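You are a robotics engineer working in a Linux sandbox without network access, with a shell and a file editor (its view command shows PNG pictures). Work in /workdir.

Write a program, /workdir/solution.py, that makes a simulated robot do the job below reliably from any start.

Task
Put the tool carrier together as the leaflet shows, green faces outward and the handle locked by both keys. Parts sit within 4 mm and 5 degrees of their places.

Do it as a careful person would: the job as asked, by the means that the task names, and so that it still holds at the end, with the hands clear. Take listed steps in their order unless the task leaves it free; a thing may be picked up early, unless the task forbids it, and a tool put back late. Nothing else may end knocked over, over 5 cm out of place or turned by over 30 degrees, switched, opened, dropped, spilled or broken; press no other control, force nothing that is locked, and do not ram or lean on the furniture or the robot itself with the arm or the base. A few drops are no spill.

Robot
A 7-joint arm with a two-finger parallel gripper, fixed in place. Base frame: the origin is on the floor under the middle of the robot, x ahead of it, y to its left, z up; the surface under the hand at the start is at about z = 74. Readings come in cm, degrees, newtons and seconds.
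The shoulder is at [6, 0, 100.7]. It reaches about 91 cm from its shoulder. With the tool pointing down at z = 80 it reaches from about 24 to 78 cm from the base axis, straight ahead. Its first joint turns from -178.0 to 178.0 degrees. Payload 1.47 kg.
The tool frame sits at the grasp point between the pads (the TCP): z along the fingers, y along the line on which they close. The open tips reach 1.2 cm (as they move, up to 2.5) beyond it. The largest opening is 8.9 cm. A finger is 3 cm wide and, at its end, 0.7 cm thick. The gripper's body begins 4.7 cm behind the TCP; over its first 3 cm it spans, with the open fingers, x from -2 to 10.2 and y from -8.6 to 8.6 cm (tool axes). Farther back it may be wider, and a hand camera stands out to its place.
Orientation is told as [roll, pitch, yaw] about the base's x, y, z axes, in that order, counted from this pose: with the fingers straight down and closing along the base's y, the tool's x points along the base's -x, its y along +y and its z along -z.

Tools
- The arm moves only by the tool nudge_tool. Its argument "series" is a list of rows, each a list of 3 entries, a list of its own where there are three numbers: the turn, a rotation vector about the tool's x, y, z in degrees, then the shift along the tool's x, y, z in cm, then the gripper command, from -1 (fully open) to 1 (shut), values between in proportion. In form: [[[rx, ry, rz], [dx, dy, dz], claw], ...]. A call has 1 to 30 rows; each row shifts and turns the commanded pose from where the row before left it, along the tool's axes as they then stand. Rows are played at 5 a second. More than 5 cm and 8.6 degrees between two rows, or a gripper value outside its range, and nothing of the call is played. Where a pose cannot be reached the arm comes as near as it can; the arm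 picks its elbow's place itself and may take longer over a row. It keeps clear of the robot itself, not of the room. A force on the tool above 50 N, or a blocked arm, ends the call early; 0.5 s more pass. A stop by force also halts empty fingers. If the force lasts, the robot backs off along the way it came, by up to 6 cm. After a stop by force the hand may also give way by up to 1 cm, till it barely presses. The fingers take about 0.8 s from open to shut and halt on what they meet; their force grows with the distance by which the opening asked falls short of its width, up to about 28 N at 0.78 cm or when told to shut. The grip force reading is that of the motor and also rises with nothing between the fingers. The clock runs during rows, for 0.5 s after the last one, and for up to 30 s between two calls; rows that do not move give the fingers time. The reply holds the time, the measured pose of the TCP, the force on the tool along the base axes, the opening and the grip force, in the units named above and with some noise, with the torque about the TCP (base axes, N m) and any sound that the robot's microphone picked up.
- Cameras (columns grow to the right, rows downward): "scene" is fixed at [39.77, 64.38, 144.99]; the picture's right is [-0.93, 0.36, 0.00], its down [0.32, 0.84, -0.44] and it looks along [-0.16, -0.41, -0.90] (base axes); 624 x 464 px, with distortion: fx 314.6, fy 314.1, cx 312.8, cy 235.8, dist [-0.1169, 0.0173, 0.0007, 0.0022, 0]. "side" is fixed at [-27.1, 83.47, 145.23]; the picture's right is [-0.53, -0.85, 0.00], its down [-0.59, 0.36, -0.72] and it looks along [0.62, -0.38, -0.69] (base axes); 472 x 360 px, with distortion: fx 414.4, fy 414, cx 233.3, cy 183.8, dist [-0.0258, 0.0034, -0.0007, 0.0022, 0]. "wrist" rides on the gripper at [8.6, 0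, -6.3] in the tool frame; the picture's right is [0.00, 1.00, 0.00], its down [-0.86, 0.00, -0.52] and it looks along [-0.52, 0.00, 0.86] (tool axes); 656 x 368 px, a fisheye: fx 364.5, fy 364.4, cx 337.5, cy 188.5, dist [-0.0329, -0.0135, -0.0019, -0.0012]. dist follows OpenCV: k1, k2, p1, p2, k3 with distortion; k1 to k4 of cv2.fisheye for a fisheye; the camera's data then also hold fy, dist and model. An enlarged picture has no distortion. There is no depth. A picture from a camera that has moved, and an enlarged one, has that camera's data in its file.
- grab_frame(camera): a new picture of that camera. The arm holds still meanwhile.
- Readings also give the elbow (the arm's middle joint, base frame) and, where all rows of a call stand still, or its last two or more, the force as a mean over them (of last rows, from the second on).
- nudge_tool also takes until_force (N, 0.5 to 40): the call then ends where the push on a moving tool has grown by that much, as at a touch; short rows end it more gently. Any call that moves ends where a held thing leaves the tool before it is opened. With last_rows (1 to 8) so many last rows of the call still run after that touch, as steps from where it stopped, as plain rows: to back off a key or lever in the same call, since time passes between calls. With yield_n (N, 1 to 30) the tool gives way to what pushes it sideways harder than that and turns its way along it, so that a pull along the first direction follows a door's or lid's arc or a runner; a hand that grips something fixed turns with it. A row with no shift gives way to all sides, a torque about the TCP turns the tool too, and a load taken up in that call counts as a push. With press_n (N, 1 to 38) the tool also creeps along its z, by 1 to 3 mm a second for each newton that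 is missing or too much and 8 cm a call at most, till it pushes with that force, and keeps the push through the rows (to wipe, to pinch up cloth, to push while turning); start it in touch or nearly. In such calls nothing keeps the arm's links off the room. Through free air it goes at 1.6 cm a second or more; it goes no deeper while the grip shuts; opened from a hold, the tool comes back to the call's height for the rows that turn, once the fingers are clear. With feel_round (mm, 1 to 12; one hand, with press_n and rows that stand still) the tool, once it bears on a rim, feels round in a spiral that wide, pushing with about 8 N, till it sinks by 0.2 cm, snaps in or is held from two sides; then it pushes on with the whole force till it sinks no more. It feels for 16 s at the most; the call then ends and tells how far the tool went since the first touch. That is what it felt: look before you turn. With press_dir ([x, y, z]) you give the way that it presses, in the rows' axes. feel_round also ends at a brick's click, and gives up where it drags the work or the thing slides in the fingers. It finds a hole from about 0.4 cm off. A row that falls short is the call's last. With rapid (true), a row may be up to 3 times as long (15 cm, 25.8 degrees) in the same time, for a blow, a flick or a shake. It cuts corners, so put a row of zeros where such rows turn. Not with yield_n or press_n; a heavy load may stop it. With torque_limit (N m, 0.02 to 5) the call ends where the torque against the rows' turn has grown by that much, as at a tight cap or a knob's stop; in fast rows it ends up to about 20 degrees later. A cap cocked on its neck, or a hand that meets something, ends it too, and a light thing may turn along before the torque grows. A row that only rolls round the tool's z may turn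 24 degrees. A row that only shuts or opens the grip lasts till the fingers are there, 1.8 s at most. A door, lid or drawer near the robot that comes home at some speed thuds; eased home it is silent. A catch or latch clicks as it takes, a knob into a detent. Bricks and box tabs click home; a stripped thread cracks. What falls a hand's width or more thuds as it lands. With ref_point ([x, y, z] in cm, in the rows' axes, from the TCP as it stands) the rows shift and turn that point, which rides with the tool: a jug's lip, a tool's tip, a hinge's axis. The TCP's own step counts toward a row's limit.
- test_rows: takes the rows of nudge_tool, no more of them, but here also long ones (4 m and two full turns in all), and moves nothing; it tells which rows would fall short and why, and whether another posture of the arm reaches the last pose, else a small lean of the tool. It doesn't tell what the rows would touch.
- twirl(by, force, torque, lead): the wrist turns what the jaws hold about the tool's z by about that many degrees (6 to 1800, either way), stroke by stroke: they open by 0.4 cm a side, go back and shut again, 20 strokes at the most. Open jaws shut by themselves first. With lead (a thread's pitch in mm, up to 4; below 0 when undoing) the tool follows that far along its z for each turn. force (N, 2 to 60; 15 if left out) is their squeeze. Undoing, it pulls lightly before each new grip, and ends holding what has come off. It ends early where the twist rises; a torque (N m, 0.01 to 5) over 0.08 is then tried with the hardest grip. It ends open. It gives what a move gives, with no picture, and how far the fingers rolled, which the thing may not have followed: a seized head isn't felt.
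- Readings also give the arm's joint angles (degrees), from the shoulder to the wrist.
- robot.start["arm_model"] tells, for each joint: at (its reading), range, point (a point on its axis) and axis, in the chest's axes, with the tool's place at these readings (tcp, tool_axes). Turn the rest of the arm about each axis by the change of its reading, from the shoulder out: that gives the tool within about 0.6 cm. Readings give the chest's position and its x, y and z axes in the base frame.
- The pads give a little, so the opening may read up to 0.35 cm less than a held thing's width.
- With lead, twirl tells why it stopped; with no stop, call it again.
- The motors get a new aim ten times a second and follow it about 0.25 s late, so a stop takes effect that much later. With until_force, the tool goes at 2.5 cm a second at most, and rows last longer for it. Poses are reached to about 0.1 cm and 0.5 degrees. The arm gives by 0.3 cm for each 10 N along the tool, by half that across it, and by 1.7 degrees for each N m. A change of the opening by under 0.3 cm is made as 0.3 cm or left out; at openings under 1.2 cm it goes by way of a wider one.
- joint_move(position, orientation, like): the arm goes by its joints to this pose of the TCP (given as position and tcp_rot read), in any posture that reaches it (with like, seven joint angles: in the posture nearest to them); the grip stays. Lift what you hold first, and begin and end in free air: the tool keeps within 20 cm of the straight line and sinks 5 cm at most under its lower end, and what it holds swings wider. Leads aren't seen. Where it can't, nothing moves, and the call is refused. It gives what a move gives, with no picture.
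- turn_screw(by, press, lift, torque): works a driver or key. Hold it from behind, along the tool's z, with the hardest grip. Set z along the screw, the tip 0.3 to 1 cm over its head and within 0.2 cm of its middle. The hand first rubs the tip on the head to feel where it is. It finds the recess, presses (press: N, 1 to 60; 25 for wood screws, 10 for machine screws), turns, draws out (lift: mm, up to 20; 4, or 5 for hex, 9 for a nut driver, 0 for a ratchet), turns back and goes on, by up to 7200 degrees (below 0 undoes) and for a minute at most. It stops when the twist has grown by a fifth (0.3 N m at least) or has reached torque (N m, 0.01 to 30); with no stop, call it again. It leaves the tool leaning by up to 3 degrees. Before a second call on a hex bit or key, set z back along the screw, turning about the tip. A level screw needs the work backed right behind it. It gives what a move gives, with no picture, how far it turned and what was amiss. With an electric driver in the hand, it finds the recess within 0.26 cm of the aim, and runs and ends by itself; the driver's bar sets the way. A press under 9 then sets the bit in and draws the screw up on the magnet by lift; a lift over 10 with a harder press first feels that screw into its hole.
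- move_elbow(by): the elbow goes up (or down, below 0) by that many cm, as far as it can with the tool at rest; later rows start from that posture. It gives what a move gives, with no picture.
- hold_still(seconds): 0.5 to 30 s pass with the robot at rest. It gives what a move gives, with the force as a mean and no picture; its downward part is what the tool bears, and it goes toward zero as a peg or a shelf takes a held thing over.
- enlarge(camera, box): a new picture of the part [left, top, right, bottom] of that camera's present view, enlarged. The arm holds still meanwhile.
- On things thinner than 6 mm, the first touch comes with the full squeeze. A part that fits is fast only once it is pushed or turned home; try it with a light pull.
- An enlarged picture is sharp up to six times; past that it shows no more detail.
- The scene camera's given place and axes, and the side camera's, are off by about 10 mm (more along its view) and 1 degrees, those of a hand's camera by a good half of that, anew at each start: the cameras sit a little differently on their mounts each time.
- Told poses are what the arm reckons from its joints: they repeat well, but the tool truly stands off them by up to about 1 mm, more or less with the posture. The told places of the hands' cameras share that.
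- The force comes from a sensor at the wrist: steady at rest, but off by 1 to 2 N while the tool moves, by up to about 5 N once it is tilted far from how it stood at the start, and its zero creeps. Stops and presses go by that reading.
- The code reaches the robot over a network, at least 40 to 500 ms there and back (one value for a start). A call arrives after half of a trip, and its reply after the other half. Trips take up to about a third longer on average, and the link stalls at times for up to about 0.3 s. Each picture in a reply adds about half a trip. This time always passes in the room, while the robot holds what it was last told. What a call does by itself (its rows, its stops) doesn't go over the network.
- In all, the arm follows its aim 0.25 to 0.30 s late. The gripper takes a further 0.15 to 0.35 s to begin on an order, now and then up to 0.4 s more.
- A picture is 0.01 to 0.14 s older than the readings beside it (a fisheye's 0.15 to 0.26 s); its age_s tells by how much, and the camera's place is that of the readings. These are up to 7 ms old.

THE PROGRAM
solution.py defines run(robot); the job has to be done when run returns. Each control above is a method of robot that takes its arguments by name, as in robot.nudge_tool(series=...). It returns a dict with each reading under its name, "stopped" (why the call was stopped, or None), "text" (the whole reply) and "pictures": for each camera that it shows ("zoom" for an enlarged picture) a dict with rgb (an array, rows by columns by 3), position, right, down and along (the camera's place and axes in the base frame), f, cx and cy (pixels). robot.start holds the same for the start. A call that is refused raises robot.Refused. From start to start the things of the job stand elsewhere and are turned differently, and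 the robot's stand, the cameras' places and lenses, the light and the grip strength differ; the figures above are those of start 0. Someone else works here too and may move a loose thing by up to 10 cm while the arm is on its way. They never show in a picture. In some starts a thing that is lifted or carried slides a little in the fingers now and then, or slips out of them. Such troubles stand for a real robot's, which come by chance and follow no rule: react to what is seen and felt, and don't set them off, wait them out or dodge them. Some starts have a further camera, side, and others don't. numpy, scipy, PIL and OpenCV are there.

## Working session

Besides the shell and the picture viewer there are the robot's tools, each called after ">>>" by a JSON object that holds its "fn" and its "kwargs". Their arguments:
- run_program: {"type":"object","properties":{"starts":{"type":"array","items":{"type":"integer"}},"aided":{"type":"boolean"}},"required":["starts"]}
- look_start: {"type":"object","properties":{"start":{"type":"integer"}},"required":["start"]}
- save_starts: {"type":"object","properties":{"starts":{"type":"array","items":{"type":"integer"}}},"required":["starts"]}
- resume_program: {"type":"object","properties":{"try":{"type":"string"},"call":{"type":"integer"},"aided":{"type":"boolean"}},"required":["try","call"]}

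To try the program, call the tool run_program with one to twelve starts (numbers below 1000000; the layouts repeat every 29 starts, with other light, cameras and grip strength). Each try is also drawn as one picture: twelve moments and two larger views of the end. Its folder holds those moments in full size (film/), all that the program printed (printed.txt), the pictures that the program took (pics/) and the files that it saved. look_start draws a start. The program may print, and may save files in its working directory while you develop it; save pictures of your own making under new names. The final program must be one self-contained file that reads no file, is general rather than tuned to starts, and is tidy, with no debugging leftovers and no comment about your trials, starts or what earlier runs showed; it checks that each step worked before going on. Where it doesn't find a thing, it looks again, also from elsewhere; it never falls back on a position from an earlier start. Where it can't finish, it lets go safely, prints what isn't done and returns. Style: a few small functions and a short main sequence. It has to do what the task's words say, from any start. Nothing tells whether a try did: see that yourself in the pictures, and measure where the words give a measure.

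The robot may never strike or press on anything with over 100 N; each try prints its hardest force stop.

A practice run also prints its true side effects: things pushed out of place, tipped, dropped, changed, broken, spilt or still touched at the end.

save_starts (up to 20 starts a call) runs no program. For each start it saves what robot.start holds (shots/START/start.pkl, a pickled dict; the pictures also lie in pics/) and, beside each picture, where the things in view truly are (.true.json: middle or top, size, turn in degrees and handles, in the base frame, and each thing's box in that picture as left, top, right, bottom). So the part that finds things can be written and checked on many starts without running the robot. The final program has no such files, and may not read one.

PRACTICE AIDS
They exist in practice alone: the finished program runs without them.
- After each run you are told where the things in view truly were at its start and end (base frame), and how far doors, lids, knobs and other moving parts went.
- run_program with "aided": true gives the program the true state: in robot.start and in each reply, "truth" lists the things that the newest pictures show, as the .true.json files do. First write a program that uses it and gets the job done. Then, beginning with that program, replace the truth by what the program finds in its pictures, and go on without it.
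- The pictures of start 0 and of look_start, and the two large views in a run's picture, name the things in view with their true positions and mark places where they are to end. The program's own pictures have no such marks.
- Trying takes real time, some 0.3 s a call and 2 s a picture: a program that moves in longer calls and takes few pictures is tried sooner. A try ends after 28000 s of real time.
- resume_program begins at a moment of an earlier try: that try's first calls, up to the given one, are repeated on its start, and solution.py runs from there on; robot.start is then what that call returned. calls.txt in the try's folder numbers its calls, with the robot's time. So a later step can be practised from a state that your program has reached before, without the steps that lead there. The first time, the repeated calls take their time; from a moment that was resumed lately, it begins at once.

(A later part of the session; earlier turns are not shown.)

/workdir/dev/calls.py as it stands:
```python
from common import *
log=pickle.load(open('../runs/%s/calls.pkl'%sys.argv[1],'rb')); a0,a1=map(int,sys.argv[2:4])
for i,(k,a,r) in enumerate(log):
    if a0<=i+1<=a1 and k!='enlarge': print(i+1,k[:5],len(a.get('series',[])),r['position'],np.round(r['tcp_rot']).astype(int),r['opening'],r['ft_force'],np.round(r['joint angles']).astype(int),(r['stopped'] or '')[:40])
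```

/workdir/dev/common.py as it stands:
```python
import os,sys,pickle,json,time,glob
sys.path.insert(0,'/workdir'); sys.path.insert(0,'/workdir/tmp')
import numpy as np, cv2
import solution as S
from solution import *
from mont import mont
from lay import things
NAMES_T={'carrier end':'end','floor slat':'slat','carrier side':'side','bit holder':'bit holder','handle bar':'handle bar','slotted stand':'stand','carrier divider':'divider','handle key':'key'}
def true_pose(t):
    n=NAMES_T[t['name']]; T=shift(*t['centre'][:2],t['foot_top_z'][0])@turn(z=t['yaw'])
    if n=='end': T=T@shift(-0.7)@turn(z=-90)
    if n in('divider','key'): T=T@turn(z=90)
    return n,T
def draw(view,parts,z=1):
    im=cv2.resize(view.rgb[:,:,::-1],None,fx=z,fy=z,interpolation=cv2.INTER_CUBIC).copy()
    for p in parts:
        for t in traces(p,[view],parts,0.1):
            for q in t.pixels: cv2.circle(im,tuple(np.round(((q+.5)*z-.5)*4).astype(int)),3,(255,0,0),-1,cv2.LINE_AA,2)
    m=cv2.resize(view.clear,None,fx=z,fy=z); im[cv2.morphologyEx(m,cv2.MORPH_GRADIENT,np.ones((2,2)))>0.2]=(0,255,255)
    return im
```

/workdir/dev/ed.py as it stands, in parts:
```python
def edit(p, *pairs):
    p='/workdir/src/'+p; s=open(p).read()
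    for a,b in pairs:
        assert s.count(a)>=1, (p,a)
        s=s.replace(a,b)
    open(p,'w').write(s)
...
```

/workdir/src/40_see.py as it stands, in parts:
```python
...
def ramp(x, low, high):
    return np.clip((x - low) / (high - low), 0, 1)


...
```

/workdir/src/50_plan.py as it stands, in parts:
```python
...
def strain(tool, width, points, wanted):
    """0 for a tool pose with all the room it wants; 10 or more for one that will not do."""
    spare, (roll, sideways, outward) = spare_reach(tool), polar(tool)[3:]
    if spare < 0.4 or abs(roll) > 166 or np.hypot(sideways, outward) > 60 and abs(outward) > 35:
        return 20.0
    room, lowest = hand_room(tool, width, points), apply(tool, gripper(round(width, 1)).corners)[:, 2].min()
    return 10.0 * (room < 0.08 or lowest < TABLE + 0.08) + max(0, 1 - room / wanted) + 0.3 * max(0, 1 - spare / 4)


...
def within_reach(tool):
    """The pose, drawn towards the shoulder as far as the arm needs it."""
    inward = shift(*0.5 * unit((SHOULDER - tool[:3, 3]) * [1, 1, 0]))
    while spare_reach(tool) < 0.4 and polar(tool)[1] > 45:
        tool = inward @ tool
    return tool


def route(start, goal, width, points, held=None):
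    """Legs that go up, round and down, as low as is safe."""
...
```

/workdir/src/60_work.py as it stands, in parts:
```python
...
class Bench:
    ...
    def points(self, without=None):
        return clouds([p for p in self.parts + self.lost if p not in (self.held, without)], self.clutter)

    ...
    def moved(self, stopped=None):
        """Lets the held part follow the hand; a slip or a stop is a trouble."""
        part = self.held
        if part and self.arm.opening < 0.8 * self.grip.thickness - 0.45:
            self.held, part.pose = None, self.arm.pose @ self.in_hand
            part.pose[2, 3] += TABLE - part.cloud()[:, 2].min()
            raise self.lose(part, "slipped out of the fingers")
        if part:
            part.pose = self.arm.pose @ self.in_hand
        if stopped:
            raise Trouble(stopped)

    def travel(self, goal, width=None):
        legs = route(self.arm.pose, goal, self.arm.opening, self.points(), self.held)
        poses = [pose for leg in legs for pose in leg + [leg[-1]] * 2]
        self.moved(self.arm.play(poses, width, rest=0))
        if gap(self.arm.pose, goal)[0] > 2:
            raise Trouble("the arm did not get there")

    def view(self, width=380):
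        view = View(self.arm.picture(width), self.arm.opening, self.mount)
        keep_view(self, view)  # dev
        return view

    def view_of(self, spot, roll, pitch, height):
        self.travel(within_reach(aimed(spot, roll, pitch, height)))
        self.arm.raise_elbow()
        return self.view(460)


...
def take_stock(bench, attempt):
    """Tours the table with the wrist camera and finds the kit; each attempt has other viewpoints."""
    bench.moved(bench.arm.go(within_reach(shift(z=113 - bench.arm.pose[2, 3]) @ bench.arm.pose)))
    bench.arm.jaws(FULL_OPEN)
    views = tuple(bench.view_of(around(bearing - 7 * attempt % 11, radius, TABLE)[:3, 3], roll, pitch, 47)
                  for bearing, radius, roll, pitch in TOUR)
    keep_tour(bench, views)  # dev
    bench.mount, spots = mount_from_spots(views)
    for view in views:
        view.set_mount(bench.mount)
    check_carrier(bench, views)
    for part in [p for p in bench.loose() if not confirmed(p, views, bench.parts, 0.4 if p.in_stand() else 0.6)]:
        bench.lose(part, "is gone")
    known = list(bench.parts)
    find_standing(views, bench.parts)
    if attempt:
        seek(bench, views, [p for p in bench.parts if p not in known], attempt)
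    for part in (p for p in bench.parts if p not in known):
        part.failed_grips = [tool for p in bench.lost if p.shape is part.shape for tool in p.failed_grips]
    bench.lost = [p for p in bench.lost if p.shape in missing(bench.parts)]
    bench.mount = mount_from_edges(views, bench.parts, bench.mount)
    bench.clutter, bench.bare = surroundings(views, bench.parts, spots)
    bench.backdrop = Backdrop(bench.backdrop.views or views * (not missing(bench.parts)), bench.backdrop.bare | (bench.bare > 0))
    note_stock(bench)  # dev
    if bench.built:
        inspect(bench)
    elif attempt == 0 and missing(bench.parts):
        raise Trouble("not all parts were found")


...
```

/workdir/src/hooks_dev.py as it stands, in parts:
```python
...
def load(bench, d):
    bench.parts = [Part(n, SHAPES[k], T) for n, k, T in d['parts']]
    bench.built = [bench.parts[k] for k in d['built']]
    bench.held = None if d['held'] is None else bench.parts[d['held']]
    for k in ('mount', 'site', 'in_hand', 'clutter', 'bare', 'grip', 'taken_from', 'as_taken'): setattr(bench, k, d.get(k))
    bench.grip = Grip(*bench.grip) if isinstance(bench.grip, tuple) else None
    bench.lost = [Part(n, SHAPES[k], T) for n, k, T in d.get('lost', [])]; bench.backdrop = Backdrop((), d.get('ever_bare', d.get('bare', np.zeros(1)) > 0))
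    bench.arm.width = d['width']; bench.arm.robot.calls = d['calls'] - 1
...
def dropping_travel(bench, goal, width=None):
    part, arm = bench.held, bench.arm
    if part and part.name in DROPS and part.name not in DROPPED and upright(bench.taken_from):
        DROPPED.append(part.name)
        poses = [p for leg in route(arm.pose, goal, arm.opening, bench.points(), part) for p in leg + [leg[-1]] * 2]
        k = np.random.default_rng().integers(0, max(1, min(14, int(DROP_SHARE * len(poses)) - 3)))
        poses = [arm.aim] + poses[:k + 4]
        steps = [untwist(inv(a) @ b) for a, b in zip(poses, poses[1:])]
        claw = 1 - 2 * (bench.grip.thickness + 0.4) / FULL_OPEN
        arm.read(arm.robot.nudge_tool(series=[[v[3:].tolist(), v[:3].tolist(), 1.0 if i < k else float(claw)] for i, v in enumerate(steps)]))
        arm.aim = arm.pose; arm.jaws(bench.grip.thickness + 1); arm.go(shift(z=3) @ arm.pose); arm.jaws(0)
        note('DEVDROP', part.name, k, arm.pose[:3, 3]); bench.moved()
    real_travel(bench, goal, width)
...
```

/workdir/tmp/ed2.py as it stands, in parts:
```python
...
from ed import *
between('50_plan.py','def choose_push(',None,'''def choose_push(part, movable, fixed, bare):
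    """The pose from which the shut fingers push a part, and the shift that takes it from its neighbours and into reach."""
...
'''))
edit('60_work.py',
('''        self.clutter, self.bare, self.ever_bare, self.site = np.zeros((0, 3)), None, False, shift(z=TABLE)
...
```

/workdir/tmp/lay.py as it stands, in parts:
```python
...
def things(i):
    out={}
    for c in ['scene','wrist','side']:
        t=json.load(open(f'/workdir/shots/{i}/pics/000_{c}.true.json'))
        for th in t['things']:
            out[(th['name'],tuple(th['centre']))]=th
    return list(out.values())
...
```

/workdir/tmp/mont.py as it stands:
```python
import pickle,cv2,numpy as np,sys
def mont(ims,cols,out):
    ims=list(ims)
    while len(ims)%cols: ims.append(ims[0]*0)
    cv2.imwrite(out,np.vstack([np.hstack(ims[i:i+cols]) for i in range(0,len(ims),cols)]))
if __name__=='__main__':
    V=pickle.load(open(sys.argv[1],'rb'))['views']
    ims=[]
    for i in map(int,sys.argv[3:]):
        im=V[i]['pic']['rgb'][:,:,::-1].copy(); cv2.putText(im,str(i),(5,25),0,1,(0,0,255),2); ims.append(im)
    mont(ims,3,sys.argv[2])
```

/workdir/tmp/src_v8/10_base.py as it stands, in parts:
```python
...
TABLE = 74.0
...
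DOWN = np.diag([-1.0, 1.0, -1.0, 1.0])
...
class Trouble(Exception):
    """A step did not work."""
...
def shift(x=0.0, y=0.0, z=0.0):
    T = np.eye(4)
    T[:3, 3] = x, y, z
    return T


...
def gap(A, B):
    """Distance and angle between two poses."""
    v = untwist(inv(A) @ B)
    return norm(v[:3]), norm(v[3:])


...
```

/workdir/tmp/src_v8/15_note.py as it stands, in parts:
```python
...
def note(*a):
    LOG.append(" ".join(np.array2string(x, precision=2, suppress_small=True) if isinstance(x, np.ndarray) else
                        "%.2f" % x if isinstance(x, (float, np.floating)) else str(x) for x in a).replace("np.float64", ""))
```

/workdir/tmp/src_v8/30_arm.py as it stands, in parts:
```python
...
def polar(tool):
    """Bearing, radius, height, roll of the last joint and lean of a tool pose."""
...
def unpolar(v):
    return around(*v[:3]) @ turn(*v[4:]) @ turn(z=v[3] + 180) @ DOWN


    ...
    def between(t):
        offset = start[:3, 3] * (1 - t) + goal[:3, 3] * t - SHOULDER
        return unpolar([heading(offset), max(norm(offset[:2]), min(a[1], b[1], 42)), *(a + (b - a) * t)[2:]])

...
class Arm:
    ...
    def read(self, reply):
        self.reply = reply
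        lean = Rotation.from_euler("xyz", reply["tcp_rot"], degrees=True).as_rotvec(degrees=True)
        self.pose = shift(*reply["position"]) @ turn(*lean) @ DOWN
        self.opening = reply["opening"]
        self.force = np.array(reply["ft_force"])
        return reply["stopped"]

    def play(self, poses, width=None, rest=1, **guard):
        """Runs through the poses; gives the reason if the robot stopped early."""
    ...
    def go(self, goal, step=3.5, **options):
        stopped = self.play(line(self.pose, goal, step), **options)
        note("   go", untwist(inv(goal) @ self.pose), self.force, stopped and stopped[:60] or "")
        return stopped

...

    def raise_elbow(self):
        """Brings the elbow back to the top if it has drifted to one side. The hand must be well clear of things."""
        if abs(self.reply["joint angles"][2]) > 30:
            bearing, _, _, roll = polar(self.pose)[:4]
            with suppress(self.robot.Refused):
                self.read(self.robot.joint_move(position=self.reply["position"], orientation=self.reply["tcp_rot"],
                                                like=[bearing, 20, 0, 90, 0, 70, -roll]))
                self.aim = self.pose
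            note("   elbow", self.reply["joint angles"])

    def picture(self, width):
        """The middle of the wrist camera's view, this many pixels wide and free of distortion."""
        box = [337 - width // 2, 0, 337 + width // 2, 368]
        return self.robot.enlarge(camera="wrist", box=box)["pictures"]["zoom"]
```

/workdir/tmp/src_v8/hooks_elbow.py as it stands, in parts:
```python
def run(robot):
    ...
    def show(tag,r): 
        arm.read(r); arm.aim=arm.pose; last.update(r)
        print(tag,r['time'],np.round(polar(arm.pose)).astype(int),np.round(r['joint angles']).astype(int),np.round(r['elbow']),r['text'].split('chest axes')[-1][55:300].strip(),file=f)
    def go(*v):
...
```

```bash
cd /workdir/dev; cat > posture.py <<'E'
from common import *
import glob
for run in sys.argv[1:]:
  for f in sorted(glob.glob('../runs/%s/calls.pkl'%run)):
    log=pickle.load(open(f,'rb'))
    J=np.array([r['joint angles'] for k,a,r in log if 'joint angles' in r]); E=np.array([r['elbow'] for k,a,r in log if 'joint angles' in r])
    print(f.split('/')[2],len(J),'J3 max',abs(J[:,2]).max().round(),'share>30 %.2f >60 %.2f'%((abs(J[:,2])>30).mean(),(abs(J[:,2])>60).mean()),'J5 max',abs(J[:,4]).max().round(),'J7',abs(J[:,6]).max().round(),'J2',J[:,1].min().round(),'J6 min',J[:,5].min().round(),'elbow z min',E[:,2].min(), 'moves',sum(k=='joint_move' for k,a,r in log))
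E
python3 posture.py '040_*' '04[1-8]_*'
```

```text
040_start21 183 J3 max 104.0 share>30 0.20 >60 0.04 J5 max 83.0 J7 168.0 J2 -50.0 J6 min -14.0 elbow z min 113.79 moves 20
040_start22 298 J3 max 108.0 share>30 0.14 >60 0.03 J5 max 83.0 J7 171.0 J2 -36.0 J6 min 11.0 elbow z min 116.12 moves 4
040_start24 309 J3 max 57.0 share>30 0.20 >60 0.00 J5 max 63.0 J7 162.0 J2 -14.0 J6 min 9.0 elbow z min 110.69 moves 7
040_start25 290 J3 max 64.0 share>30 0.11 >60 0.00 J5 max 36.0 J7 145.0 J2 -24.0 J6 min 32.0 elbow z min 109.8 moves 22
040_start26 301 J3 max 37.0 share>30 0.07 >60 0.00 J5 max 83.0 J7 164.0 J2 -13.0 J6 min 10.0 elbow z min 111.4 moves 6
040_start27 528 J3 max 65.0 share>30 0.19 >60 0.00 J5 max 102.0 J7 169.0 J2 -9.0 J6 min 12.0 elbow z min 102.89 moves 23
041_start21 38 J3 max 45.0 share>30 0.26 >60 0.00 J5 max 54.0 J7 116.0 J2 33.0 J6 min 39.0 elbow z min 111.69 moves 0
042_start21 10 J3 max 14.0 share>30 0.00 >60 0.00 J5 max 11.0 J7 36.0 J2 34.0 J6 min 50.0 elbow z min 117.1 moves 0
043_start12 186 J3 max 64.0 share>30 0.29 >60 0.05 J5 max 58.0 J7 169.0 J2 -30.0 J6 min 31.0 elbow z min 110.7 moves 12
043_start16 166 J3 max 57.0 share>30 0.45 >60 0.00 J5 max 77.0 J7 144.0 J2 -16.0 J6 min 21.0 elbow z min 110.7 moves 19
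043_start22 175 J3 max 62.0 share>30 0.13 >60 0.01 J5 max 79.0 J7 149.0 J2 -35.0 J6 min 26.0 elbow z min 119.49 moves 17
043_start26 171 J3 max 74.0 share>30 0.26 >60 0.03 J5 max 63.0 J7 164.0 J2 -26.0 J6 min 29.0 elbow z min 111.61 moves 19
043_start3 180 J3 max 105.0 share>30 0.17 >60 0.01 J5 max 103.0 J7 148.0 J2 -27.0 J6 min 24.0 elbow z min 123.7 moves 17
043_start7 163 J3 max 50.0 share>30 0.20 >60 0.00 J5 max 83.0 J7 161.0 J2 -39.0 J6 min 36.0 elbow z min 119.39 moves 14
044_start1 641 J3 max 137.0 share>30 0.26 >60 0.05 J5 max 81.0 J7 162.0 J2 -57.0 J6 min -10.0 elbow z min 113.71 moves 73
044_start13 628 J3 max 128.0 share>30 0.33 >60 0.12 J5 max 99.0 J7 155.0 J2 -65.0 J6 min -6.0 elbow z min 112.5 moves 42
044_start9 741 J3 max 135.0 share>30 0.17 >60 0.02 J5 max 119.0 J7 160.0 J2 -42.0 J6 min -8.0 elbow z min 106.3 moves 71
045_start18 794 J3 max 67.0 share>30 0.23 >60 0.00 J5 max 65.0 J7 162.0 J2 -49.0 J6 min 0.0 elbow z min 111.79 moves 79
045_start20 761 J3 max 114.0 share>30 0.14 >60 0.01 J5 max 38.0 J7 152.0 J2 -35.0 J6 min -14.0 elbow z min 110.99 moves 63
045_start5 654 J3 max 51.0 share>30 0.10 >60 0.00 J5 max 42.0 J7 138.0 J2 -28.0 J6 min 17.0 elbow z min 115.0 moves 63
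045_start9 856 J3 max 139.0 share>30 0.21 >60 0.06 J5 max 161.0 J7 155.0 J2 -64.0 J6 min 2.0 elbow z min 110.12 moves 75
046_start5 144 J3 max 52.0 share>30 0.29 >60 0.00 J5 max 55.0 J7 163.0 J2 -5.0 J6 min 18.0 elbow z min 110.91 moves 14
047_start24 79 J3 max 47.0 share>30 0.24 >60 0.00 J5 max 89.0 J7 175.0 J2 -20.0 J6 min 10.0 elbow z min 107.01 moves 6
047_start25 37 J3 max 48.0 share>30 0.30 >60 0.00 J5 max 33.0 J7 107.0 J2 -24.0 J6 min 46.0 elbow z min 121.2 moves 5
047_start26 128 J3 max 52.0 share>30 0.23 >60 0.00 J5 max 51.0 J7 154.0 J2 -19.0 J6 min 26.0 elbow z min 104.4 moves 10
047_start27 59 J3 max 49.0 share>30 0.22 >60 0.00 J5 max 42.0 J7 134.0 J2 -3.0 J6 min 46.0 elbow z min 111.7 moves 5
048_start10 518 J3 max 150.0 share>30 0.26 >60 0.08 J5 max 111.0 J7 168.0 J2 -60.0 J6 min -56.0 elbow z min 113.3 moves 28
048_start18 590 J3 max 177.0 share>30 0.23 >60 0.09 J5 max 117.0 J7 171.0 J2 -50.0 J6 min -23.0 elbow z min 107.2 moves 37
048_start20 599 J3 max 161.0 share>30 0.28 >60 0.15 J5 max 119.0 J7 176.0 J2 -94.0 J6 min -89.0 elbow z min 98.3 moves 32
048_start6 536 J3 max 148.0 share>30 0.25 >60 0.08 J5 max 96.0 J7 175.0 J2 -70.0 J6 min -47.0 elbow z min 109.52 moves 29
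```

```bash
cd /workdir; cat runs/016_start0/log.txt | cut -c1-260; cd dev; python3 - <<'E'
from common import *
for run in ['048_start18','048_start20']:
    log=pickle.load(open('../runs/%s/calls.pkl'%run,'rb'))
    last=0
    print(run)
    for i,(k,a,r) in enumerate(log):
        if 'joint angles' in r:
            J=np.array(r['joint angles'])
            if abs(J[2]-last)>25 or k=='joint_move' and abs(last)>60:
                if abs(J[2])>60 or abs(last)>60: print(i+1,k[:5],np.round(r['position']).astype(int),np.round(r['tcp_rot']).astype(int),r['opening'],np.round(J).astype(int),(r['stopped'] or '')[:30])
            last=J[2]
E
```

```text
go 9.5 [-20  48 112   0   0   0] [ 18   2 -39  90   1  88  -1] [ 12.  -2. 130.] 
  up 10.8 [-20  48 112   0   0   0] [ 18   2 -39  90   1  88  -1] [ 12.  -2. 130.] 
go 18.4 [ 80  48 112   0   0   0] [64  2 16 90  0 89  1] [  7.   6. 130.] 
  jm 19.9 [ 80  48 112   0   0   0] [64  2 16 90  0 89  1] [  7.   6. 130.] 
go 27.3 [-20  40 112   0   0   0] [ 17 -17 -30 106  -9  89   8] [  3.  -4. 130.] 
  up 28.6 [-20  40 112   0   0   0] [ 17 -17 -30 106  -9  89   8] [  3.  -4. 130.] 
go 36.1 [ 80  40 105   0   0   0] [ 63 -16  15 119   4  76  -4] [  3.  -2. 130.] 
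  jm 37.5 [ 80  40 105   0   0   0] [ 76 -16   3 119   1  76  -1] [  5.  -3. 130.] 
go 43.9 [  0  53 100  40  25 -31] [ 73 -26 -75 132   6  26 -52] [  7. -13. 128.] 
  up 45.7 [  0  53 100  40  25 -31] [ 47  -9 -52 129  40  33 -76] [  8.  -4. 130.] 
go 51.7 [ 70  53 100  40  25 -31] [ 79  -5 -16 128  47  37 -81] [  8.   2. 130.] 
  jm 52.9 [ 70  53 100  40  25 -31] [ 79  -5 -16 128  47  37 -81] [  8.   2. 130.] 
go 59.3 [  0  65 100  40   0   0] [ 18  43 -34  55  23  87 -50] [ 29.   4. 119.] 
  up 60.7 [  0  65 100  40   0   0] [ 13  41 -24  55  16  86 -47] [ 29.   3. 120.] 
go 67.0 [  70   60  100 -100    0    0] [76 26 -9 77  4 77 98] [ 11.  17. 125.] 
  jm 68.2 [  70   60  100 -100    0    0] [74 26 -6 77  2 77 99] [ 11.  17. 125.] 
go 74.5 [-10  35 100   0   0   0] [ 42 -35 -43 134 -24  75  22] [ -2. -12. 127.] 
go 79.7 [ 30  65 100   0   0   0] [ 48  44 -36  55  24  87 -10] [ 24.  15. 119.] 
  up 81.1 [ 30  65 100   0   0   0] [ 44  42 -26  55  17  86  -7] [ 24.  14. 120.] 
go 86.8 [ 90  35 100   0   0   0] [ 88 -25   1 135   0  69   0] [  6.  -8. 130.] 
go 91.6 [ 60  65 100   0   0   0] [ 67  40 -12  56   8  85  -3] [ 16.  20. 120.] 
  jm 93.1 [ 60  65 100   0   0   0] [60 39 -1 56  0 85  0] [ 17.  20. 120.] 
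048_start18
527 nudge [39 44 83] [  0  45 -85] 0.79 [-23  47  66 134 -11   2 -58] 
542 nudge [53 24 87] [   0   25 -179] 0.79 [-98 -12 126 134  -8  17  38] 
556 joint [ 61  19 102] [  0  10 167] 1.43 [22 13 -1 94 -6 65 37] 
655 joint [ 16  64 111] [  0  31 -99] 8.89 [ 93  11 -13  92   4  47  -3] 
712 nudge [15 52 83] [   0   45 -144] 4.2 [-31 -33 114 133 -55   9 112] 
719 nudge [24 57 92] [-32 -25 134] 0.0 [-100  -13  177  126   42    1   89] stopped in row 21: the held th
724 joint [ 12  65 111] [  0  31 -95] 8.89 [65 12 22 92 -7 46  4] 
822 nudge [23 54 98] [   3   42 -122] 0.0 [162  10 -91 132 -26  10  42] stopped in row 9: the held thi
048_start20
297 nudge [32 35 97] [  0  10 121] 8.88 [ -8  -8  63 119  -3  68 115] 
299 joint [32 35 97] [  0  10 121] 8.88 [ 56  -4   2 120 -10  68 120] 
661 nudge [49 20 89] [-24  12 176] 4.4 [ 85  -7 -63 141  27  24  -1] 
678 nudge [51 26 83] [  0  10 109] 4.44 [ 97  57 -78 110  51  65  71] 
698 joint [ 54  47 102] [   0   10 -169] 3.04 [49 35 -5 61 -3 75 35] 
771 nudge [24 46 83] [   0   45 -133] 3.04 [-36 -40 104 151 -28 -26  69] 
778 nudge [24 60 92] [  0 -45 134] 2.2 [-96 -29 151  99  68  64  68] 
813 nudge [24 58 98] [  -4   30 -141] 1.8 [-66 -75  73  75 -95 -80 176] 
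```

```bash
cd /workdir/dev; python3 - <<'E'
from common import *
import glob,collections
n=0
for f in sorted(glob.glob('../runs/04[0-8]_*/calls.pkl')):
    log=pickle.load(open(f,'rb'))
    for i,(k,a,r) in enumerate(log):
        t=r['text']
        if k=='nudge_tool' and ('short' in t or 'reach' in t):
            n+=1
            if n<40: print(f.split('/')[2],i+1,len(a['series']),np.round(r['joint angles']).astype(int),r['stopped'],'|',t.split('chest axes')[-1][55:330].strip().replace('\n',' '))
print(n)
E
```

```text
040_start27 553 2 [ 49  71   3  19   0 114   6] None | 
040_start27 556 2 [ 49  67   3  28   0 109   6] None | 
040_start27 557 2 [ 49  69   3  26   0 110   6] None | 
040_start27 564 3 [ 49  73   2  24   1 110   6] None | 
043_start16 78 8 [ 44  57  35  24 -26 113  22] None | 
048_start18 824 5 [ 175   25 -105  126   22   22    4] None | 
048_start18 826 14 [ 175   25 -105  126   22   22    4] None | 
048_start18 827 10 [ 175   25 -105  126   22   22    4] None | 
048_start18 828 4 [ 175   25 -105  126   22   22    4] None | 
048_start18 830 13 [ 175   25 -105  126   22   22    4] None | 
048_start18 831 10 [ 175   25 -105  126   22   22    4] None | 
048_start18 832 4 [ 175   25 -105  126   22   22    4] None | 
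048_start18 834 14 [ 175   25 -105  126   22   22    4] None | 
048_start18 835 10 [ 175   25 -105  126   22   22    4] None | 
048_start18 836 4 [ 175   25 -105  126   22   22    4] None | 
048_start18 838 15 [ 175   25 -105  126   22   22    4] None | 
048_start18 839 10 [ 175   25 -105  126   22   22    4] None | 
048_start18 840 4 [ 175   25 -105  126   22   22    4] None | 
048_start18 842 13 [ 175   25 -105  126   22   22    4] None | 
048_start18 843 10 [ 175   25 -105  126   22   22    4] None | 
048_start18 844 4 [ 175   25 -105  126   22   22    4] None | 
048_start18 846 14 [ 175   25 -105  126   22   22    4] None | 
048_start20 813 30 [-66 -75  73  75 -95 -80 176] None | 
048_start20 815 11 [-67 -76  70  74 -93 -83 175] None | 
048_start20 826 12 [-84 -57  82  31 -90 -88 162] None | 
048_start20 827 11 [-86 -56  82  28 -89 -88 163] None | 
048_start20 830 11 [-88 -56  84  22 -90 -88 166] None | 
048_start20 831 11 [-85 -56  83  28 -90 -88 163] None | 
048_start20 834 9 [-87 -56  84  25 -90 -88 165] None | 
048_start20 835 11 [-84 -56  83  30 -91 -88 162] None | 1.0]]
048_start20 838 10 [-87 -56  83  24 -90 -88 166] None | 
048_start20 839 11 [-85 -56  83  27 -90 -88 164] None | 
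048_start20 842 11 [-88 -56  84  20 -89 -88 168] None | 
048_start20 843 10 [-84 -56  83  27 -90 -89 164] None | 
048_start20 846 9 [-84 -56  83  28 -91 -88 164] None | 
048_start20 847 11 [-84 -56  83  28 -90 -88 164] None | 
048_start20 850 10 [-85 -56  84  25 -90 -88 166] None | 
048_start6 324 17 [-176  -37  145   80   22   94 -175] None | 
38
```

```bash
cd /workdir/dev; python3 - <<'E'
from common import *
for run,ks in (('048_start18',[824]),('048_start20',[813,815]),('048_start6',[324]),('043_start16',[78]),('040_start27',[553])):
    log=pickle.load(open('../runs/%s/calls.pkl'%run,'rb'))
    for k in ks: print(run,k,repr(log[k-1][2]['text'][:330]),'\n')
print(log[0][2].keys())
import pickle as p
s=p.load(open('../shots/0/start.pkl','rb')) if __import__('os').path.exists('../shots/0/start.pkl') else None
print(s and s['arm_model'])
E
python3 calls.py 048_start20 769 816;  python3 calls.py 048_start18 708 724
```

```text
048_start18 824 'time: 1914.2\nposition: [23.24, 54.25, 105.21]\ntcp_rot: [2.6, 41.5, -122.6]\nft_force: [0.8, -0.8, -1.1]\ntorque: [0.18, 0.03, 0.1]\nopening: 0.0\ngrasp_force: 21.8\njoint angles: [175.4, 25.1, -104.6, 126.0, 22.3, 22.0, 3.9]\nelbow: [-4.8, 6.0, 127.77]\nout of reach, approached as far as the arm can: row 2 (row 2: the arm would meet th' 

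048_start20 813 'time: 1999.7\nposition: [23.92, 57.51, 97.71]\ntcp_rot: [-3.9, 30.4, -140.8]\nft_force: [0.3, -0.6, 0.5]\ntorque: [0.02, 0.12, 0.04]\nopening: 1.8\ngrasp_force: 27.9\njoint angles: [-65.8, -74.8, 73.3, 74.8, -95.1, -79.6, 175.5]\nelbow: [-0.8, 27.51, 109.79]\nout of reach, approached as far as the arm can: row 14 (row 14: joint 7 at its ' 

048_start20 815 'time: 2002.2\nposition: [23.66, 57.46, 99.0]\ntcp_rot: [-3.9, 30.5, -139.8]\nft_force: [0.5, -0.6, 0.7]\ntorque: [0.02, 0.16, 0.06]\nopening: 1.8\ngrasp_force: 27.6\njoint angles: [-66.9, -75.5, 70.3, 73.5, -92.7, -82.6, 174.9]\nelbow: [-0.39, 27.62, 109.7]\nout of reach, approached as far as the arm can: row 4 (row 4: joint 7 at its end' 

048_start6 324 'time: 748.2\nposition: [54.88, -16.08, 91.03]\ntcp_rot: [-2.2, 24.4, -38.2]\nft_force: [-1.7, -1.1, -0.1]\ntorque: [0.18, -0.29, -0.11]\nopening: 0.79\ngrasp_force: 27.7\njoint angles: [-175.5, -36.6, 144.6, 80.3, 21.5, 94.4, -175.3]\nelbow: [27.1, -1.4, 121.69]\nout of reach, approached as far as the arm can: row 12 (row 12: joint 1, 7 ' 

043_start16 78 'time: 151.6\nposition: [43.6, 49.61, 101.24]\ntcp_rot: [0.1, -11.0, -142.5]\nft_force: [0.0, 0.3, -0.8]\ntorque: [-0.05, 0.02, 0.0]\nopening: 0.0\ngrasp_force: 23.0\njoint angles: [44.1, 57.4, 35.2, 23.9, -25.7, 112.6, 21.6]\nelbow: [23.31, 20.99, 112.91]\nout of reach, approached as far as the arm can: row 2 (row 2: the arm is stretched' 

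040_start27 553 'time: 1198.9\nposition: [44.13, 46.69, 87.15]\ntcp_rot: [-0.3, -24.9, -135.5]\nft_force: [-0.1, 0.1, -0.3]\ntorque: [0.0, 0.0, -0.02]\nopening: 0.8\ngrasp_force: 28.2\njoint angles: [49.1, 71.3, 3.0, 19.1, 0.1, 114.5, 6.4]\nelbow: [25.01, 22.39, 105.19]\nout of reach, approached as far as the arm can: row 1 (row 1: the arm is stretched; ' 

dict_keys(['stopped', 'text', 'time', 'position', 'tcp_rot', 'ft_force', 'torque', 'opening', 'grasp_force', 'joint angles', 'elbow', "joints allow a turn about the tool's z of", 'chest position', 'chest axes', 'truth'])
{'at': [71.3, 1.66, 0.82, 89.52, 0.0, 88.84, -107.89], 'range': [[-175.0, 175.0], [-116.0, 118.0], [-175.0, 175.0], [-3.0, 181.0], [-175.0, 175.0], [-95.0, 178.0], [-175.0, 175.0]], 'point': [[6.0, 0.0, 0.0], [6.0, 0.0, 0.0], [6.27, 0.81, 29.29], [7.88, 5.8, 29.14], [18.45, 38.54, 36.17], [18.45, 38.54, 36.17], [20.78, 45.77, 26.47]], 'axis': [[0.0, 0.0, 1.0], [-0.9472, 0.3206, 0.0], [0.0093, 0.0275, 0.9996], [-0.9517, 0.3071, 0.0004], [0.3071, 0.9515, -0.0207], [-0.9517, 0.3071, 0.0005], [-0.0006, -0.0003, -1.0]], 'slides': [False, False, False, False, False, False, False], 'tcp': [20.77, 45.77, 11.49], 'tool_axes': [[-1.0, 0.0, 0.0006], [0.0, 1.0, -0.0003], [-0.0006, -0.0003, -1.0]]}
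769 nudge 18 [49.29, 43.1, 100.29] [  0  28 -99] 8.88 [0.4, -0.5, 1.2] [ 35  12   5 105  25  45 -56] 
771 nudge 19 [24.36, 45.71, 83.04] [   0   45 -133] 3.04 [-0.1, -0.8, 1.6] [-36 -40 104 151 -28 -26  69] 
773 nudge 4 [26.39, 48.12, 79.82] [   0   45 -133] 3.04 [0.2, -0.9, 1.8] [-48 -47 114 144 -27 -30  71] 
775 nudge 9 [28.39, 50.21, 77.03] [   0   45 -133] 3.04 [0.0, -0.8, 1.5] [-56 -52 120 137 -26 -32  72] 
776 nudge 1 [28.38, 50.21, 77.04] [   0   45 -133] 2.2 [0.2, -0.9, 1.6] [-56 -52 120 137 -26 -32  72] 
777 nudge 5 [28.34, 50.2, 79.5] [   0   45 -133] 2.2 [0.1, -1.0, 0.7] [-55 -47 118 138 -29 -29  71] 
778 nudge 28 [24.5, 59.72, 91.94] [  0 -45 134] 2.2 [0.5, -0.3, 0.2] [-96 -29 151  99  68  64  68] 
780 nudge 7 [24.49, 59.7, 88.93] [  0 -45 134] 2.2 [0.3, -0.4, 0.4] [-94 -32 148  99  72  64  64] 
781 nudge 2 [24.5, 59.7, 88.24] [  0 -45 134] 2.2 [0.7, -0.3, 0.4] [-94 -33 148 100  73  64  63] 
782 nudge 7 [24.55, 59.68, 87.5] [  0 -45 134] 2.2 [0.8, -0.3, 1.3] [-94 -34 148 100  73  64  62] stopped in row 7: the force on the tool 
783 nudge 1 [24.55, 59.68, 87.5] [  0 -45 134] 2.2 [0.8, -0.3, 1.0] [-94 -34 148 100  73  64  62] 
784 nudge 1 [24.56, 59.68, 87.5] [  0 -45 134] 2.36 [0.8, -0.3, 1.1] [-94 -34 148 100  73  64  62] 
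785 nudge 1 [24.56, 59.68, 87.5] [  0 -45 134] 2.76 [0.7, -0.1, 1.0] [-94 -34 148 100  73  64  62] 
786 nudge 1 [24.56, 59.68, 87.5] [  0 -45 134] 3.08 [0.9, -0.2, 1.0] [-94 -34 148 100  73  64  62] 
787 nudge 3 [25.62, 58.67, 88.9] [  0 -45 134] 3.08 [0.4, -0.4, 0.9] [-94 -32 147 100  72  66  63] 
788 nudge 3 [27.07, 57.19, 90.98] [  0 -45 134] 3.08 [0.4, 0.0, 0.9] [-94 -30 144 100  70  68  63] 
789 nudge 30 [21.08, 56.16, 102.44] [ 22  21 -55] 3.76 [0.1, -0.3, 0.8] [-69  -1 144 119   2  30 -47] 
790 nudge 22 [17.23, 55.48, 93.5] [  0 -45  44] 3.76 [0.1, -0.8, 1.7] [-66  -7 148 127 -68  25 -83] 
792 nudge 5 [19.6, 57.84, 90.25] [  0 -45  45] 3.76 [0.0, -0.7, 1.5] [-68 -16 145 122 -69  17 -81] 
794 nudge 9 [21.7, 59.87, 87.53] [  0 -45  45] 3.76 [0.2, -0.6, 1.6] [-71 -25 144 117 -68  11 -80] 
795 nudge 1 [21.69, 59.86, 87.52] [  0 -45  45] 1.8 [0.3, -0.8, 1.7] [-71 -25 144 117 -68  11 -80] 
796 nudge 5 [21.64, 59.84, 89.95] [  0 -45  45] 1.8 [0.2, -0.7, 0.8] [-71 -21 146 118 -64  14 -86] 
797 nudge 30 [24.16, 60.17, 81.64] [   0   45 -107] 1.8 [0.2, -0.7, 0.9] [-94 -34 161 124 -24 -25  28] 
798 nudge 2 [24.12, 60.13, 81.61] [   0   45 -107] 1.8 [0.1, -0.6, 0.8] [-94 -34 161 124 -24 -25  28] 
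800 nudge 8 [24.12, 60.05, 78.6] [   0   44 -107] 1.8 [0.3, -0.6, 1.0] [-92 -39 158 122 -27 -27  32] 
801 nudge 2 [24.14, 60.06, 77.89] [   0   44 -107] 1.8 [0.2, -0.6, 0.9] [-92 -40 158 122 -26 -28  32] 
802 nudge 7 [24.19, 60.11, 77.13] [   0   44 -107] 1.8 [0.0, -0.8, 3.2] [-91 -42 157 122 -25 -30  32] 
803 nudge 1 [24.18, 60.09, 76.95] [   0   44 -107] 3.0 [-0.1, -0.6, 1.7] [-91 -42 157 122 -26 -29  32] 
804 nudge 3 [24.23, 60.04, 78.96] [   0   44 -107] 3.0 [0.3, -0.6, 1.4] [-93 -38 158 122 -28 -26  33] 
805 nudge 4 [24.25, 60.05, 82.02] [   0   44 -107] 3.0 [0.2, -0.6, 1.2] [-94 -33 160 123 -31 -22  34] 
806 nudge 9 [23.1, 56.52, 84.01] [   0   45 -107] 3.8 [0.2, -0.5, 1.3] [-87 -26 153 133 -29 -25  31] 
808 nudge 5 [23.21, 56.63, 79.55] [   0   45 -107] 3.8 [0.0, -0.5, 1.5] [-86 -36 152 131 -25 -32  31] 
810 nudge 6 [23.18, 56.65, 77.13] [   0   45 -107] 3.8 [0.1, -0.6, 1.8] [-87 -40 154 130 -22 -35  29] 
811 nudge 1 [23.19, 56.64, 77.13] [   0   45 -107] 1.8 [0.2, -0.5, 1.9] [-87 -40 154 130 -22 -35  29] 
812 nudge 5 [23.14, 56.57, 79.62] [   0   45 -107] 1.8 [0.3, -0.6, 1.1] [-86 -35 153 132 -24 -32  30] 
813 nudge 30 [23.92, 57.51, 97.71] [  -4   30 -141] 1.8 [0.3, -0.6, 0.5] [-66 -75  73  75 -95 -80 176] 
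814 nudge 1 [23.9, 57.52, 97.75] [  -4   30 -141] 1.8 [0.3, -0.6, 0.5] [-66 -75  73  75 -95 -80 175] 
815 nudge 11 [23.66, 57.46, 99.0] [  -4   30 -140] 1.8 [0.5, -0.6, 0.7] [-67 -76  70  74 -93 -83 175] 
816 nudge 17 [23.15, 56.41, 81.59] [   0   45 -107] 1.8 [0.0, -0.8, 0.8] [-53 -90  90 118 -48 -72 109] 
708 nudge 9 [60.65, 19.05, 101.96] [  0  10 167] 8.89 [0.7, -0.7, -0.6] [ 44  14 -26  94   1  64  32] 
710 nudge 18 [54.72, 17.78, 100.25] [   0   28 -124] 8.89 [0.5, -0.9, -1.0] [ 39  -6 -24 125  25  42 -58] 
712 nudge 26 [15.29, 52.06, 83.17] [   0   45 -144] 4.2 [0.3, -0.7, -0.8] [-31 -33 114 133 -55   9 112] 
714 nudge 5 [17.8, 53.84, 79.96] [   0   45 -144] 4.2 [0.4, -1.0, -0.9] [-39 -42 118 129 -54   2 112] 
716 nudge 10 [20.11, 55.37, 77.03] [   0   45 -144] 4.2 [0.5, -1.0, -0.9] [-46 -50 121 124 -52  -4 113] 
717 nudge 1 [20.12, 55.36, 77.05] [   0   45 -144] 2.2 [0.5, -0.6, -0.8] [-46 -49 121 124 -52  -4 113] 
718 nudge 5 [20.12, 55.39, 79.6] [   0   45 -144] 2.2 [0.4, -0.9, -1.5] [-45 -44 121 126 -52   0 110] 
719 nudge 30 [24.32, 57.41, 92.09] [-32 -25 134] 0.0 [0.5, -0.6, -0.8] [-100  -13  177  126   42    1   89] stopped in row 21: the held thing left t
720 nudge 10 [24.24, 57.38, 96.55] [-32 -25 134] 0.0 [0.1, -0.8, -1.0] [-78  -8 153 126  33   8  98] 
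721 nudge 6 [24.17, 57.39, 112.99] [-32 -25 134] 0.0 [0.3, -0.8, -0.7] [-68   4 140 111   1  32 124] 
722 nudge 1 [24.13, 57.38, 113.0] [-33 -24 134] 8.89 [0.2, -0.6, -1.0] [-68   4 140 111   0  32 125] 
723 nudge 27 [11.65, 64.72, 111.08] [  0  31 -95] 8.89 [0.3, -0.6, -0.8] [-68 -12 149  92   9  46  -6] 
724 joint 0 [11.65, 64.73, 111.14] [  0  31 -95] 8.89 [0.2, -0.4, -1.0] [65 12 22 92 -7 46  4] 
```

```bash
cd /workdir; cp -r src tmp/src_v9; cd dev; python3 - <<'E'
from ed import *
between('30_arm.py','    def raise_elbow(self):','    def picture(','''    def drift(self):
        """How far the upper arm has twisted; it does so by itself, above all with the hand near the shoulder."""
        return abs(self.reply["joint angles"][2])

    def straighten(self):
        """Brings the arm by its joints into its plain posture. The hand must be well clear of things."""
        bearing, _, _, roll = polar(self.pose)[:4]
        for pose in (self.pose, unpolar([bearing, 50, 120, np.clip(roll, -150, 150), 0, 0])):
            angles = Rotation.from_matrix((pose @ DOWN)[:3, :3]).as_euler("xyz", degrees=True)
            with suppress(self.robot.Refused):
                self.read(self.robot.joint_move(position=pose[:3, 3].tolist(), orientation=angles.tolist(),
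                                                like=[bearing, 20, 0, 90, 0, 70, -roll]))
                break
        self.aim = self.pose
        note("   elbow", self.reply["joint angles"], self.pose[:3, 3])

''')
edit('30_arm.py',('''            if stopped:
                break
''','''            if stopped or "out of reach" in self.reply["text"]:
                break
'''))
between('60_work.py','    def travel(self, goal','    def view(self','''    def rise(self):
        """Takes the hand high above everything."""
        self.moved(self.arm.go(within_reach(shift(z=max(0, 110 - self.arm.pose[2, 3])) @ self.arm.pose)))

    def travel(self, goal, width=None):
        """Goes up, round and down. Where the arm gets stuck or twisted on the way, it is straightened first."""
        for most in (90 if self.held else 55, 180, 180):
            legs = route(self.arm.pose, goal, self.arm.opening, self.points(), self.held)
            self.moved(self.arm.play([pose for leg in legs for pose in leg + [leg[-1]] * 2], width, rest=0))
            if np.dot(gap(self.arm.pose, goal), [1, 0.2]) < 2 and self.arm.drift() < most:
                return
            note("  unwind", self.arm.reply["joint angles"], gap(self.arm.pose, goal))
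            self.rise()
            self.arm.straighten()
            self.moved()
        raise Trouble("the arm did not get there")

''')
edit('60_work.py',('''        self.arm.raise_elbow()
''','''        if self.arm.drift() > 30:
            self.arm.straighten()
'''),('''    bench.moved(bench.arm.go(within_reach(shift(z=113 - bench.arm.pose[2, 3]) @ bench.arm.pose)))
''','''    bench.rise()
'''))
edit('50_plan.py',('''    return 10.0 * (room < 0.08 or lowest < TABLE + 0.08) + max(0, 1 - room / wanted) + 0.3 * max(0, 1 - spare / 4)
''','''    awkward = 0.3 * ramp(spare, 4, 0) + 0.6 * ramp(outward, -25, -45)
    return 10.0 * (room < 0.08 or lowest < TABLE + 0.08) + max(0, 1 - room / wanted) + awkward
'''))
E
cat exp.sh; cat ../tmp/e_prong.py | head -30; grep -n "TROUBLE\|== state\|^pick\|push\|hemmed\|parking" ../runs/048_start18/log.txt | cut -c1-170 | head -50
```

```text
#!/bin/bash
# exp.sh file : solution = sources + dev hooks + experiment(bench)
cd /workdir/src; (cat [0-9]*.py; echo "RESUME = None; UNTIL = 99; MAX_TROUBLES = 9; DROPS = (); DROP_SHARE = 0.7"; cat hooks_dev.py; cat <<'X'

def true_of(bench, part):
    t = min((t for t in bench.arm.robot.truth if part.name.split()[-1] in t['name']), key=lambda t: norm(part.middle() - t['centre']))
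    return np.array(t['centre']), t['tilt'], t['yaw'], t['foot_top_z']
def begin(bench, path):
    load(bench, pickle.load(open('/workdir/runs/' + path, 'rb'))); bench.arm.robot.calls = 0
    if bench.site is None: bench.site = shift(z=TABLE)
def assemble(bench): experiment(bench)
X
cat $1) > /workdir/solution.py; python3 -m py_compile /workdir/solution.py
def experiment(bench):
    real_stock(bench, 0); arm = bench.arm
    bench.site = around(-60, 50, TABLE)
    for n in range(5):
        opts = []
        for part in bench.loose('end'):
            for fall in (1, -1):
                rest = shift(*part.point(0, 8.3 * fall)[:2], TABLE) @ turn(z=heading(part.pose[:, 0])) @ resting(END, turn(x=-95.8 if fall > 0 else 90))
                for flip in (SAME, REVERSED):
                    t = part.pose @ shift(0, -3 * fall, 15.5) @ flip @ DOWN
                    room = min(clearance(END, rest, bench.points(part)), bench.bare[voxels(part.at(rest).cloud())[:2]].min(), 2)
                    opts.append((strain(t, 0, bench.points(part), 1) + strain(shift(*6.5 * fall * part.pose[:3, 1]) @ t, 0, bench.points(part), 1) - 2 * room + 1.5 * (fall != (-1) ** n), fall, t, rest, part))
        c, fall, t, rest, part = min(opts, key=lambda o: o[0])
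        bench.travel(shift(z=5) @ t, 0); arm.go(t, 1.5); arm.go(shift(*6.5 * fall * part.pose[:3, 1]) @ t, 0.5); arm.go(shift(z=5) @ arm.pose, 1.5, rest=4)
        part.pose = rest
        c, tilt, yaw, _ = true_of(bench, part); note('KNOCKED', fall, c, tilt)
        part.pose = shift(*(c - part.middle())[:2]) @ part.pose
        arm.jaws(FULL_OPEN)
        v = [bench.view_of(c, r, 15, 30) for r in (-50, 40)]
        snap([part], shift(*part.middle()), [1.5, 1.5, 0, 0, 0, 10], v, bench.parts)
        settle([([part], shift(*part.middle()), np.array([1, 1, 1, 8, 8, 8.0]))], v, bench.parts, (0.5, 0.3, 0.18, 0.12))
        note('  seen', likeness(part, v, bench.parts), part.pose[2, :3], part.middle() - c)
        for _ in range(2):
            if not upright(part.pose): tidy(bench, part)
        note('STOOD', *true_of(bench, part), part.middle()); flush()
18:== state 0 call 37 time 74.80 cpu 12
22:parking slat 6.13
23:pick slat 0.00 [-4.18  0.    3.04] [ 0. -0.  1.] 5.00 0 [24.93 53.5  77.03 14.9  -2.83 10.63]
40:parking slat 7.02
41:pick slat 0.00 [4.18 0.   3.04] [ 0. -0.  1.] 5.00 0 [  14.28   54.03   77.03 -140.45    7.     -8.48]
58:pick end 0.00 [ 0.    0.   13.53] [0. 0. 1.] 3.40 0 [ 58.78  59.52  87.52 163.72  -0.01   0.  ]
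78:== state 1 call 88 time 189.20 cpu 19
79:parking end inf
80:hemmed end []
81:push end [64.54 37.29 76.76] [ 4.5  -7.79  0.  ] [ 32.5   69.4   76.76 -92.5   -4.09 -29.72]
84:  pushed [69.   29.58 76.73] [ 0.4  0.4 -0.1]
87:TROUBLE 1 the end had to be pushed free
88:== state T1 call 95 time 221.10 cpu 20
113:== state 1 call 138 time 317.10 cpu 27
114:pick end 0.16 [ 1.26  0.   13.96] [ 0. -0.  1.] 3.40 0 [ 19.6   72.46  87.93 -66.32 -27.47 -12.05]
121:TROUBLE 1 the end is in the way of the fingers
122:== state T2 call 143 time 328.10 cpu 27
149:== state 1 call 188 time 426.40 cpu 33
150:pick end 0.22 [ 0.86 -0.   13.91] [-0.  0.  1.] 3.40 0 [ 19.31  72.62  87.89 114.01 -18.27  -8.14]
171:== state 2 call 208 time 466.80 cpu 33
173:pick slat 0.13 [-4.18  0.    3.04] [ 0. -0.  1.] 5.00 0 [ 49.09  52.58  77.02 -63.8    9.87   4.86]
201:== state 3 call 230 time 513.70 cpu 34
202:pick slat 0.65 [4.18 0.   3.49] [0. 0. 1.] 5.00 0 [ 44.43  63.45  77.47 -80.11  10.84   1.89]
207:TROUBLE 3 the slat is not where it was
208:== state T3 call 234 time 522.30 cpu 34
234:== state 3 call 277 time 617.30 cpu 41
235:pick slat 0.63 [-4.18  0.    3.49] [-0.  0.  1.] 5.00 0 [ 23.69  40.42  77.47 105.56 -10.6   -2.95]
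265:== state 4 call 301 time 669.70 cpu 42
266:pick slat 0.65 [4.18 0.   3.49] [ 0. -0.  1.] 5.00 0 [ 47.27  57.28  77.49 -82.36  10.9    1.46]
297:== state 5 call 324 time 718.00 cpu 43
313:push_slat 4.62
322:push_slat 4.36
323:pick side 0.22 [0.   0.   5.68] [-0.  0.  1.] 3.20 0 [ 73.14  53.85  79.64 151.13   0.01   0.01]
360:== state 6 call 371 time 831.50 cpu 46
361:push_slat 4.74
371:push_slat 4.39
372:pick side 0.24 [-1.    0.    5.68] [0. 0. 1.] 3.20 0 [ 74.89  62.84  79.65 -43.42  -0.02   0.04]
410:== state 7 call 403 time 912.20 cpu 49
411:pick divider 1.48 [-3.06  0.    4.58] [-0.  0.  1.] 2.80 0 [  65.84   44.92   79.06 -131.75  -18.65   16.64]
421:TROUBLE 7 the divider slipped out of the fingers
422:== state T4 call 415 time 936.10 cpu 50
454:== state 7 call 473 time 1095.10 cpu 101
455:pick divider 1.60 [3.06 0.   4.58] [-0.  0.  1.] 2.80 0 [ 55.95  45.    79.07  57.91  21.19 -13.28]
496:== state 8 call 499 time 1152.90 cpu 103
497:parking divider 6.09
498:pick divider 1.66 [-3.52  2.58  1.9 ] [0.01 1.   0.02] 5.80 0 [  63.84   45.85   78.86 -144.47  -25.39   37.63]
517:parking divider 1.00
518:pick divider 0.80 [-3.58  0.    4.52] [-1.  0.  0.] 2.80 0 [ 57.37  58.45  82.58  67.58 -41.6   17.16]
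536:pick divider 0.72 [-3.06  0.    4.58] [0. 0. 1.] 2.80 0 [ 52.91  55.19  78.58  42.04  16.74 -18.57]
577:== state 9 call 559 time 1281.90 cpu 113
```

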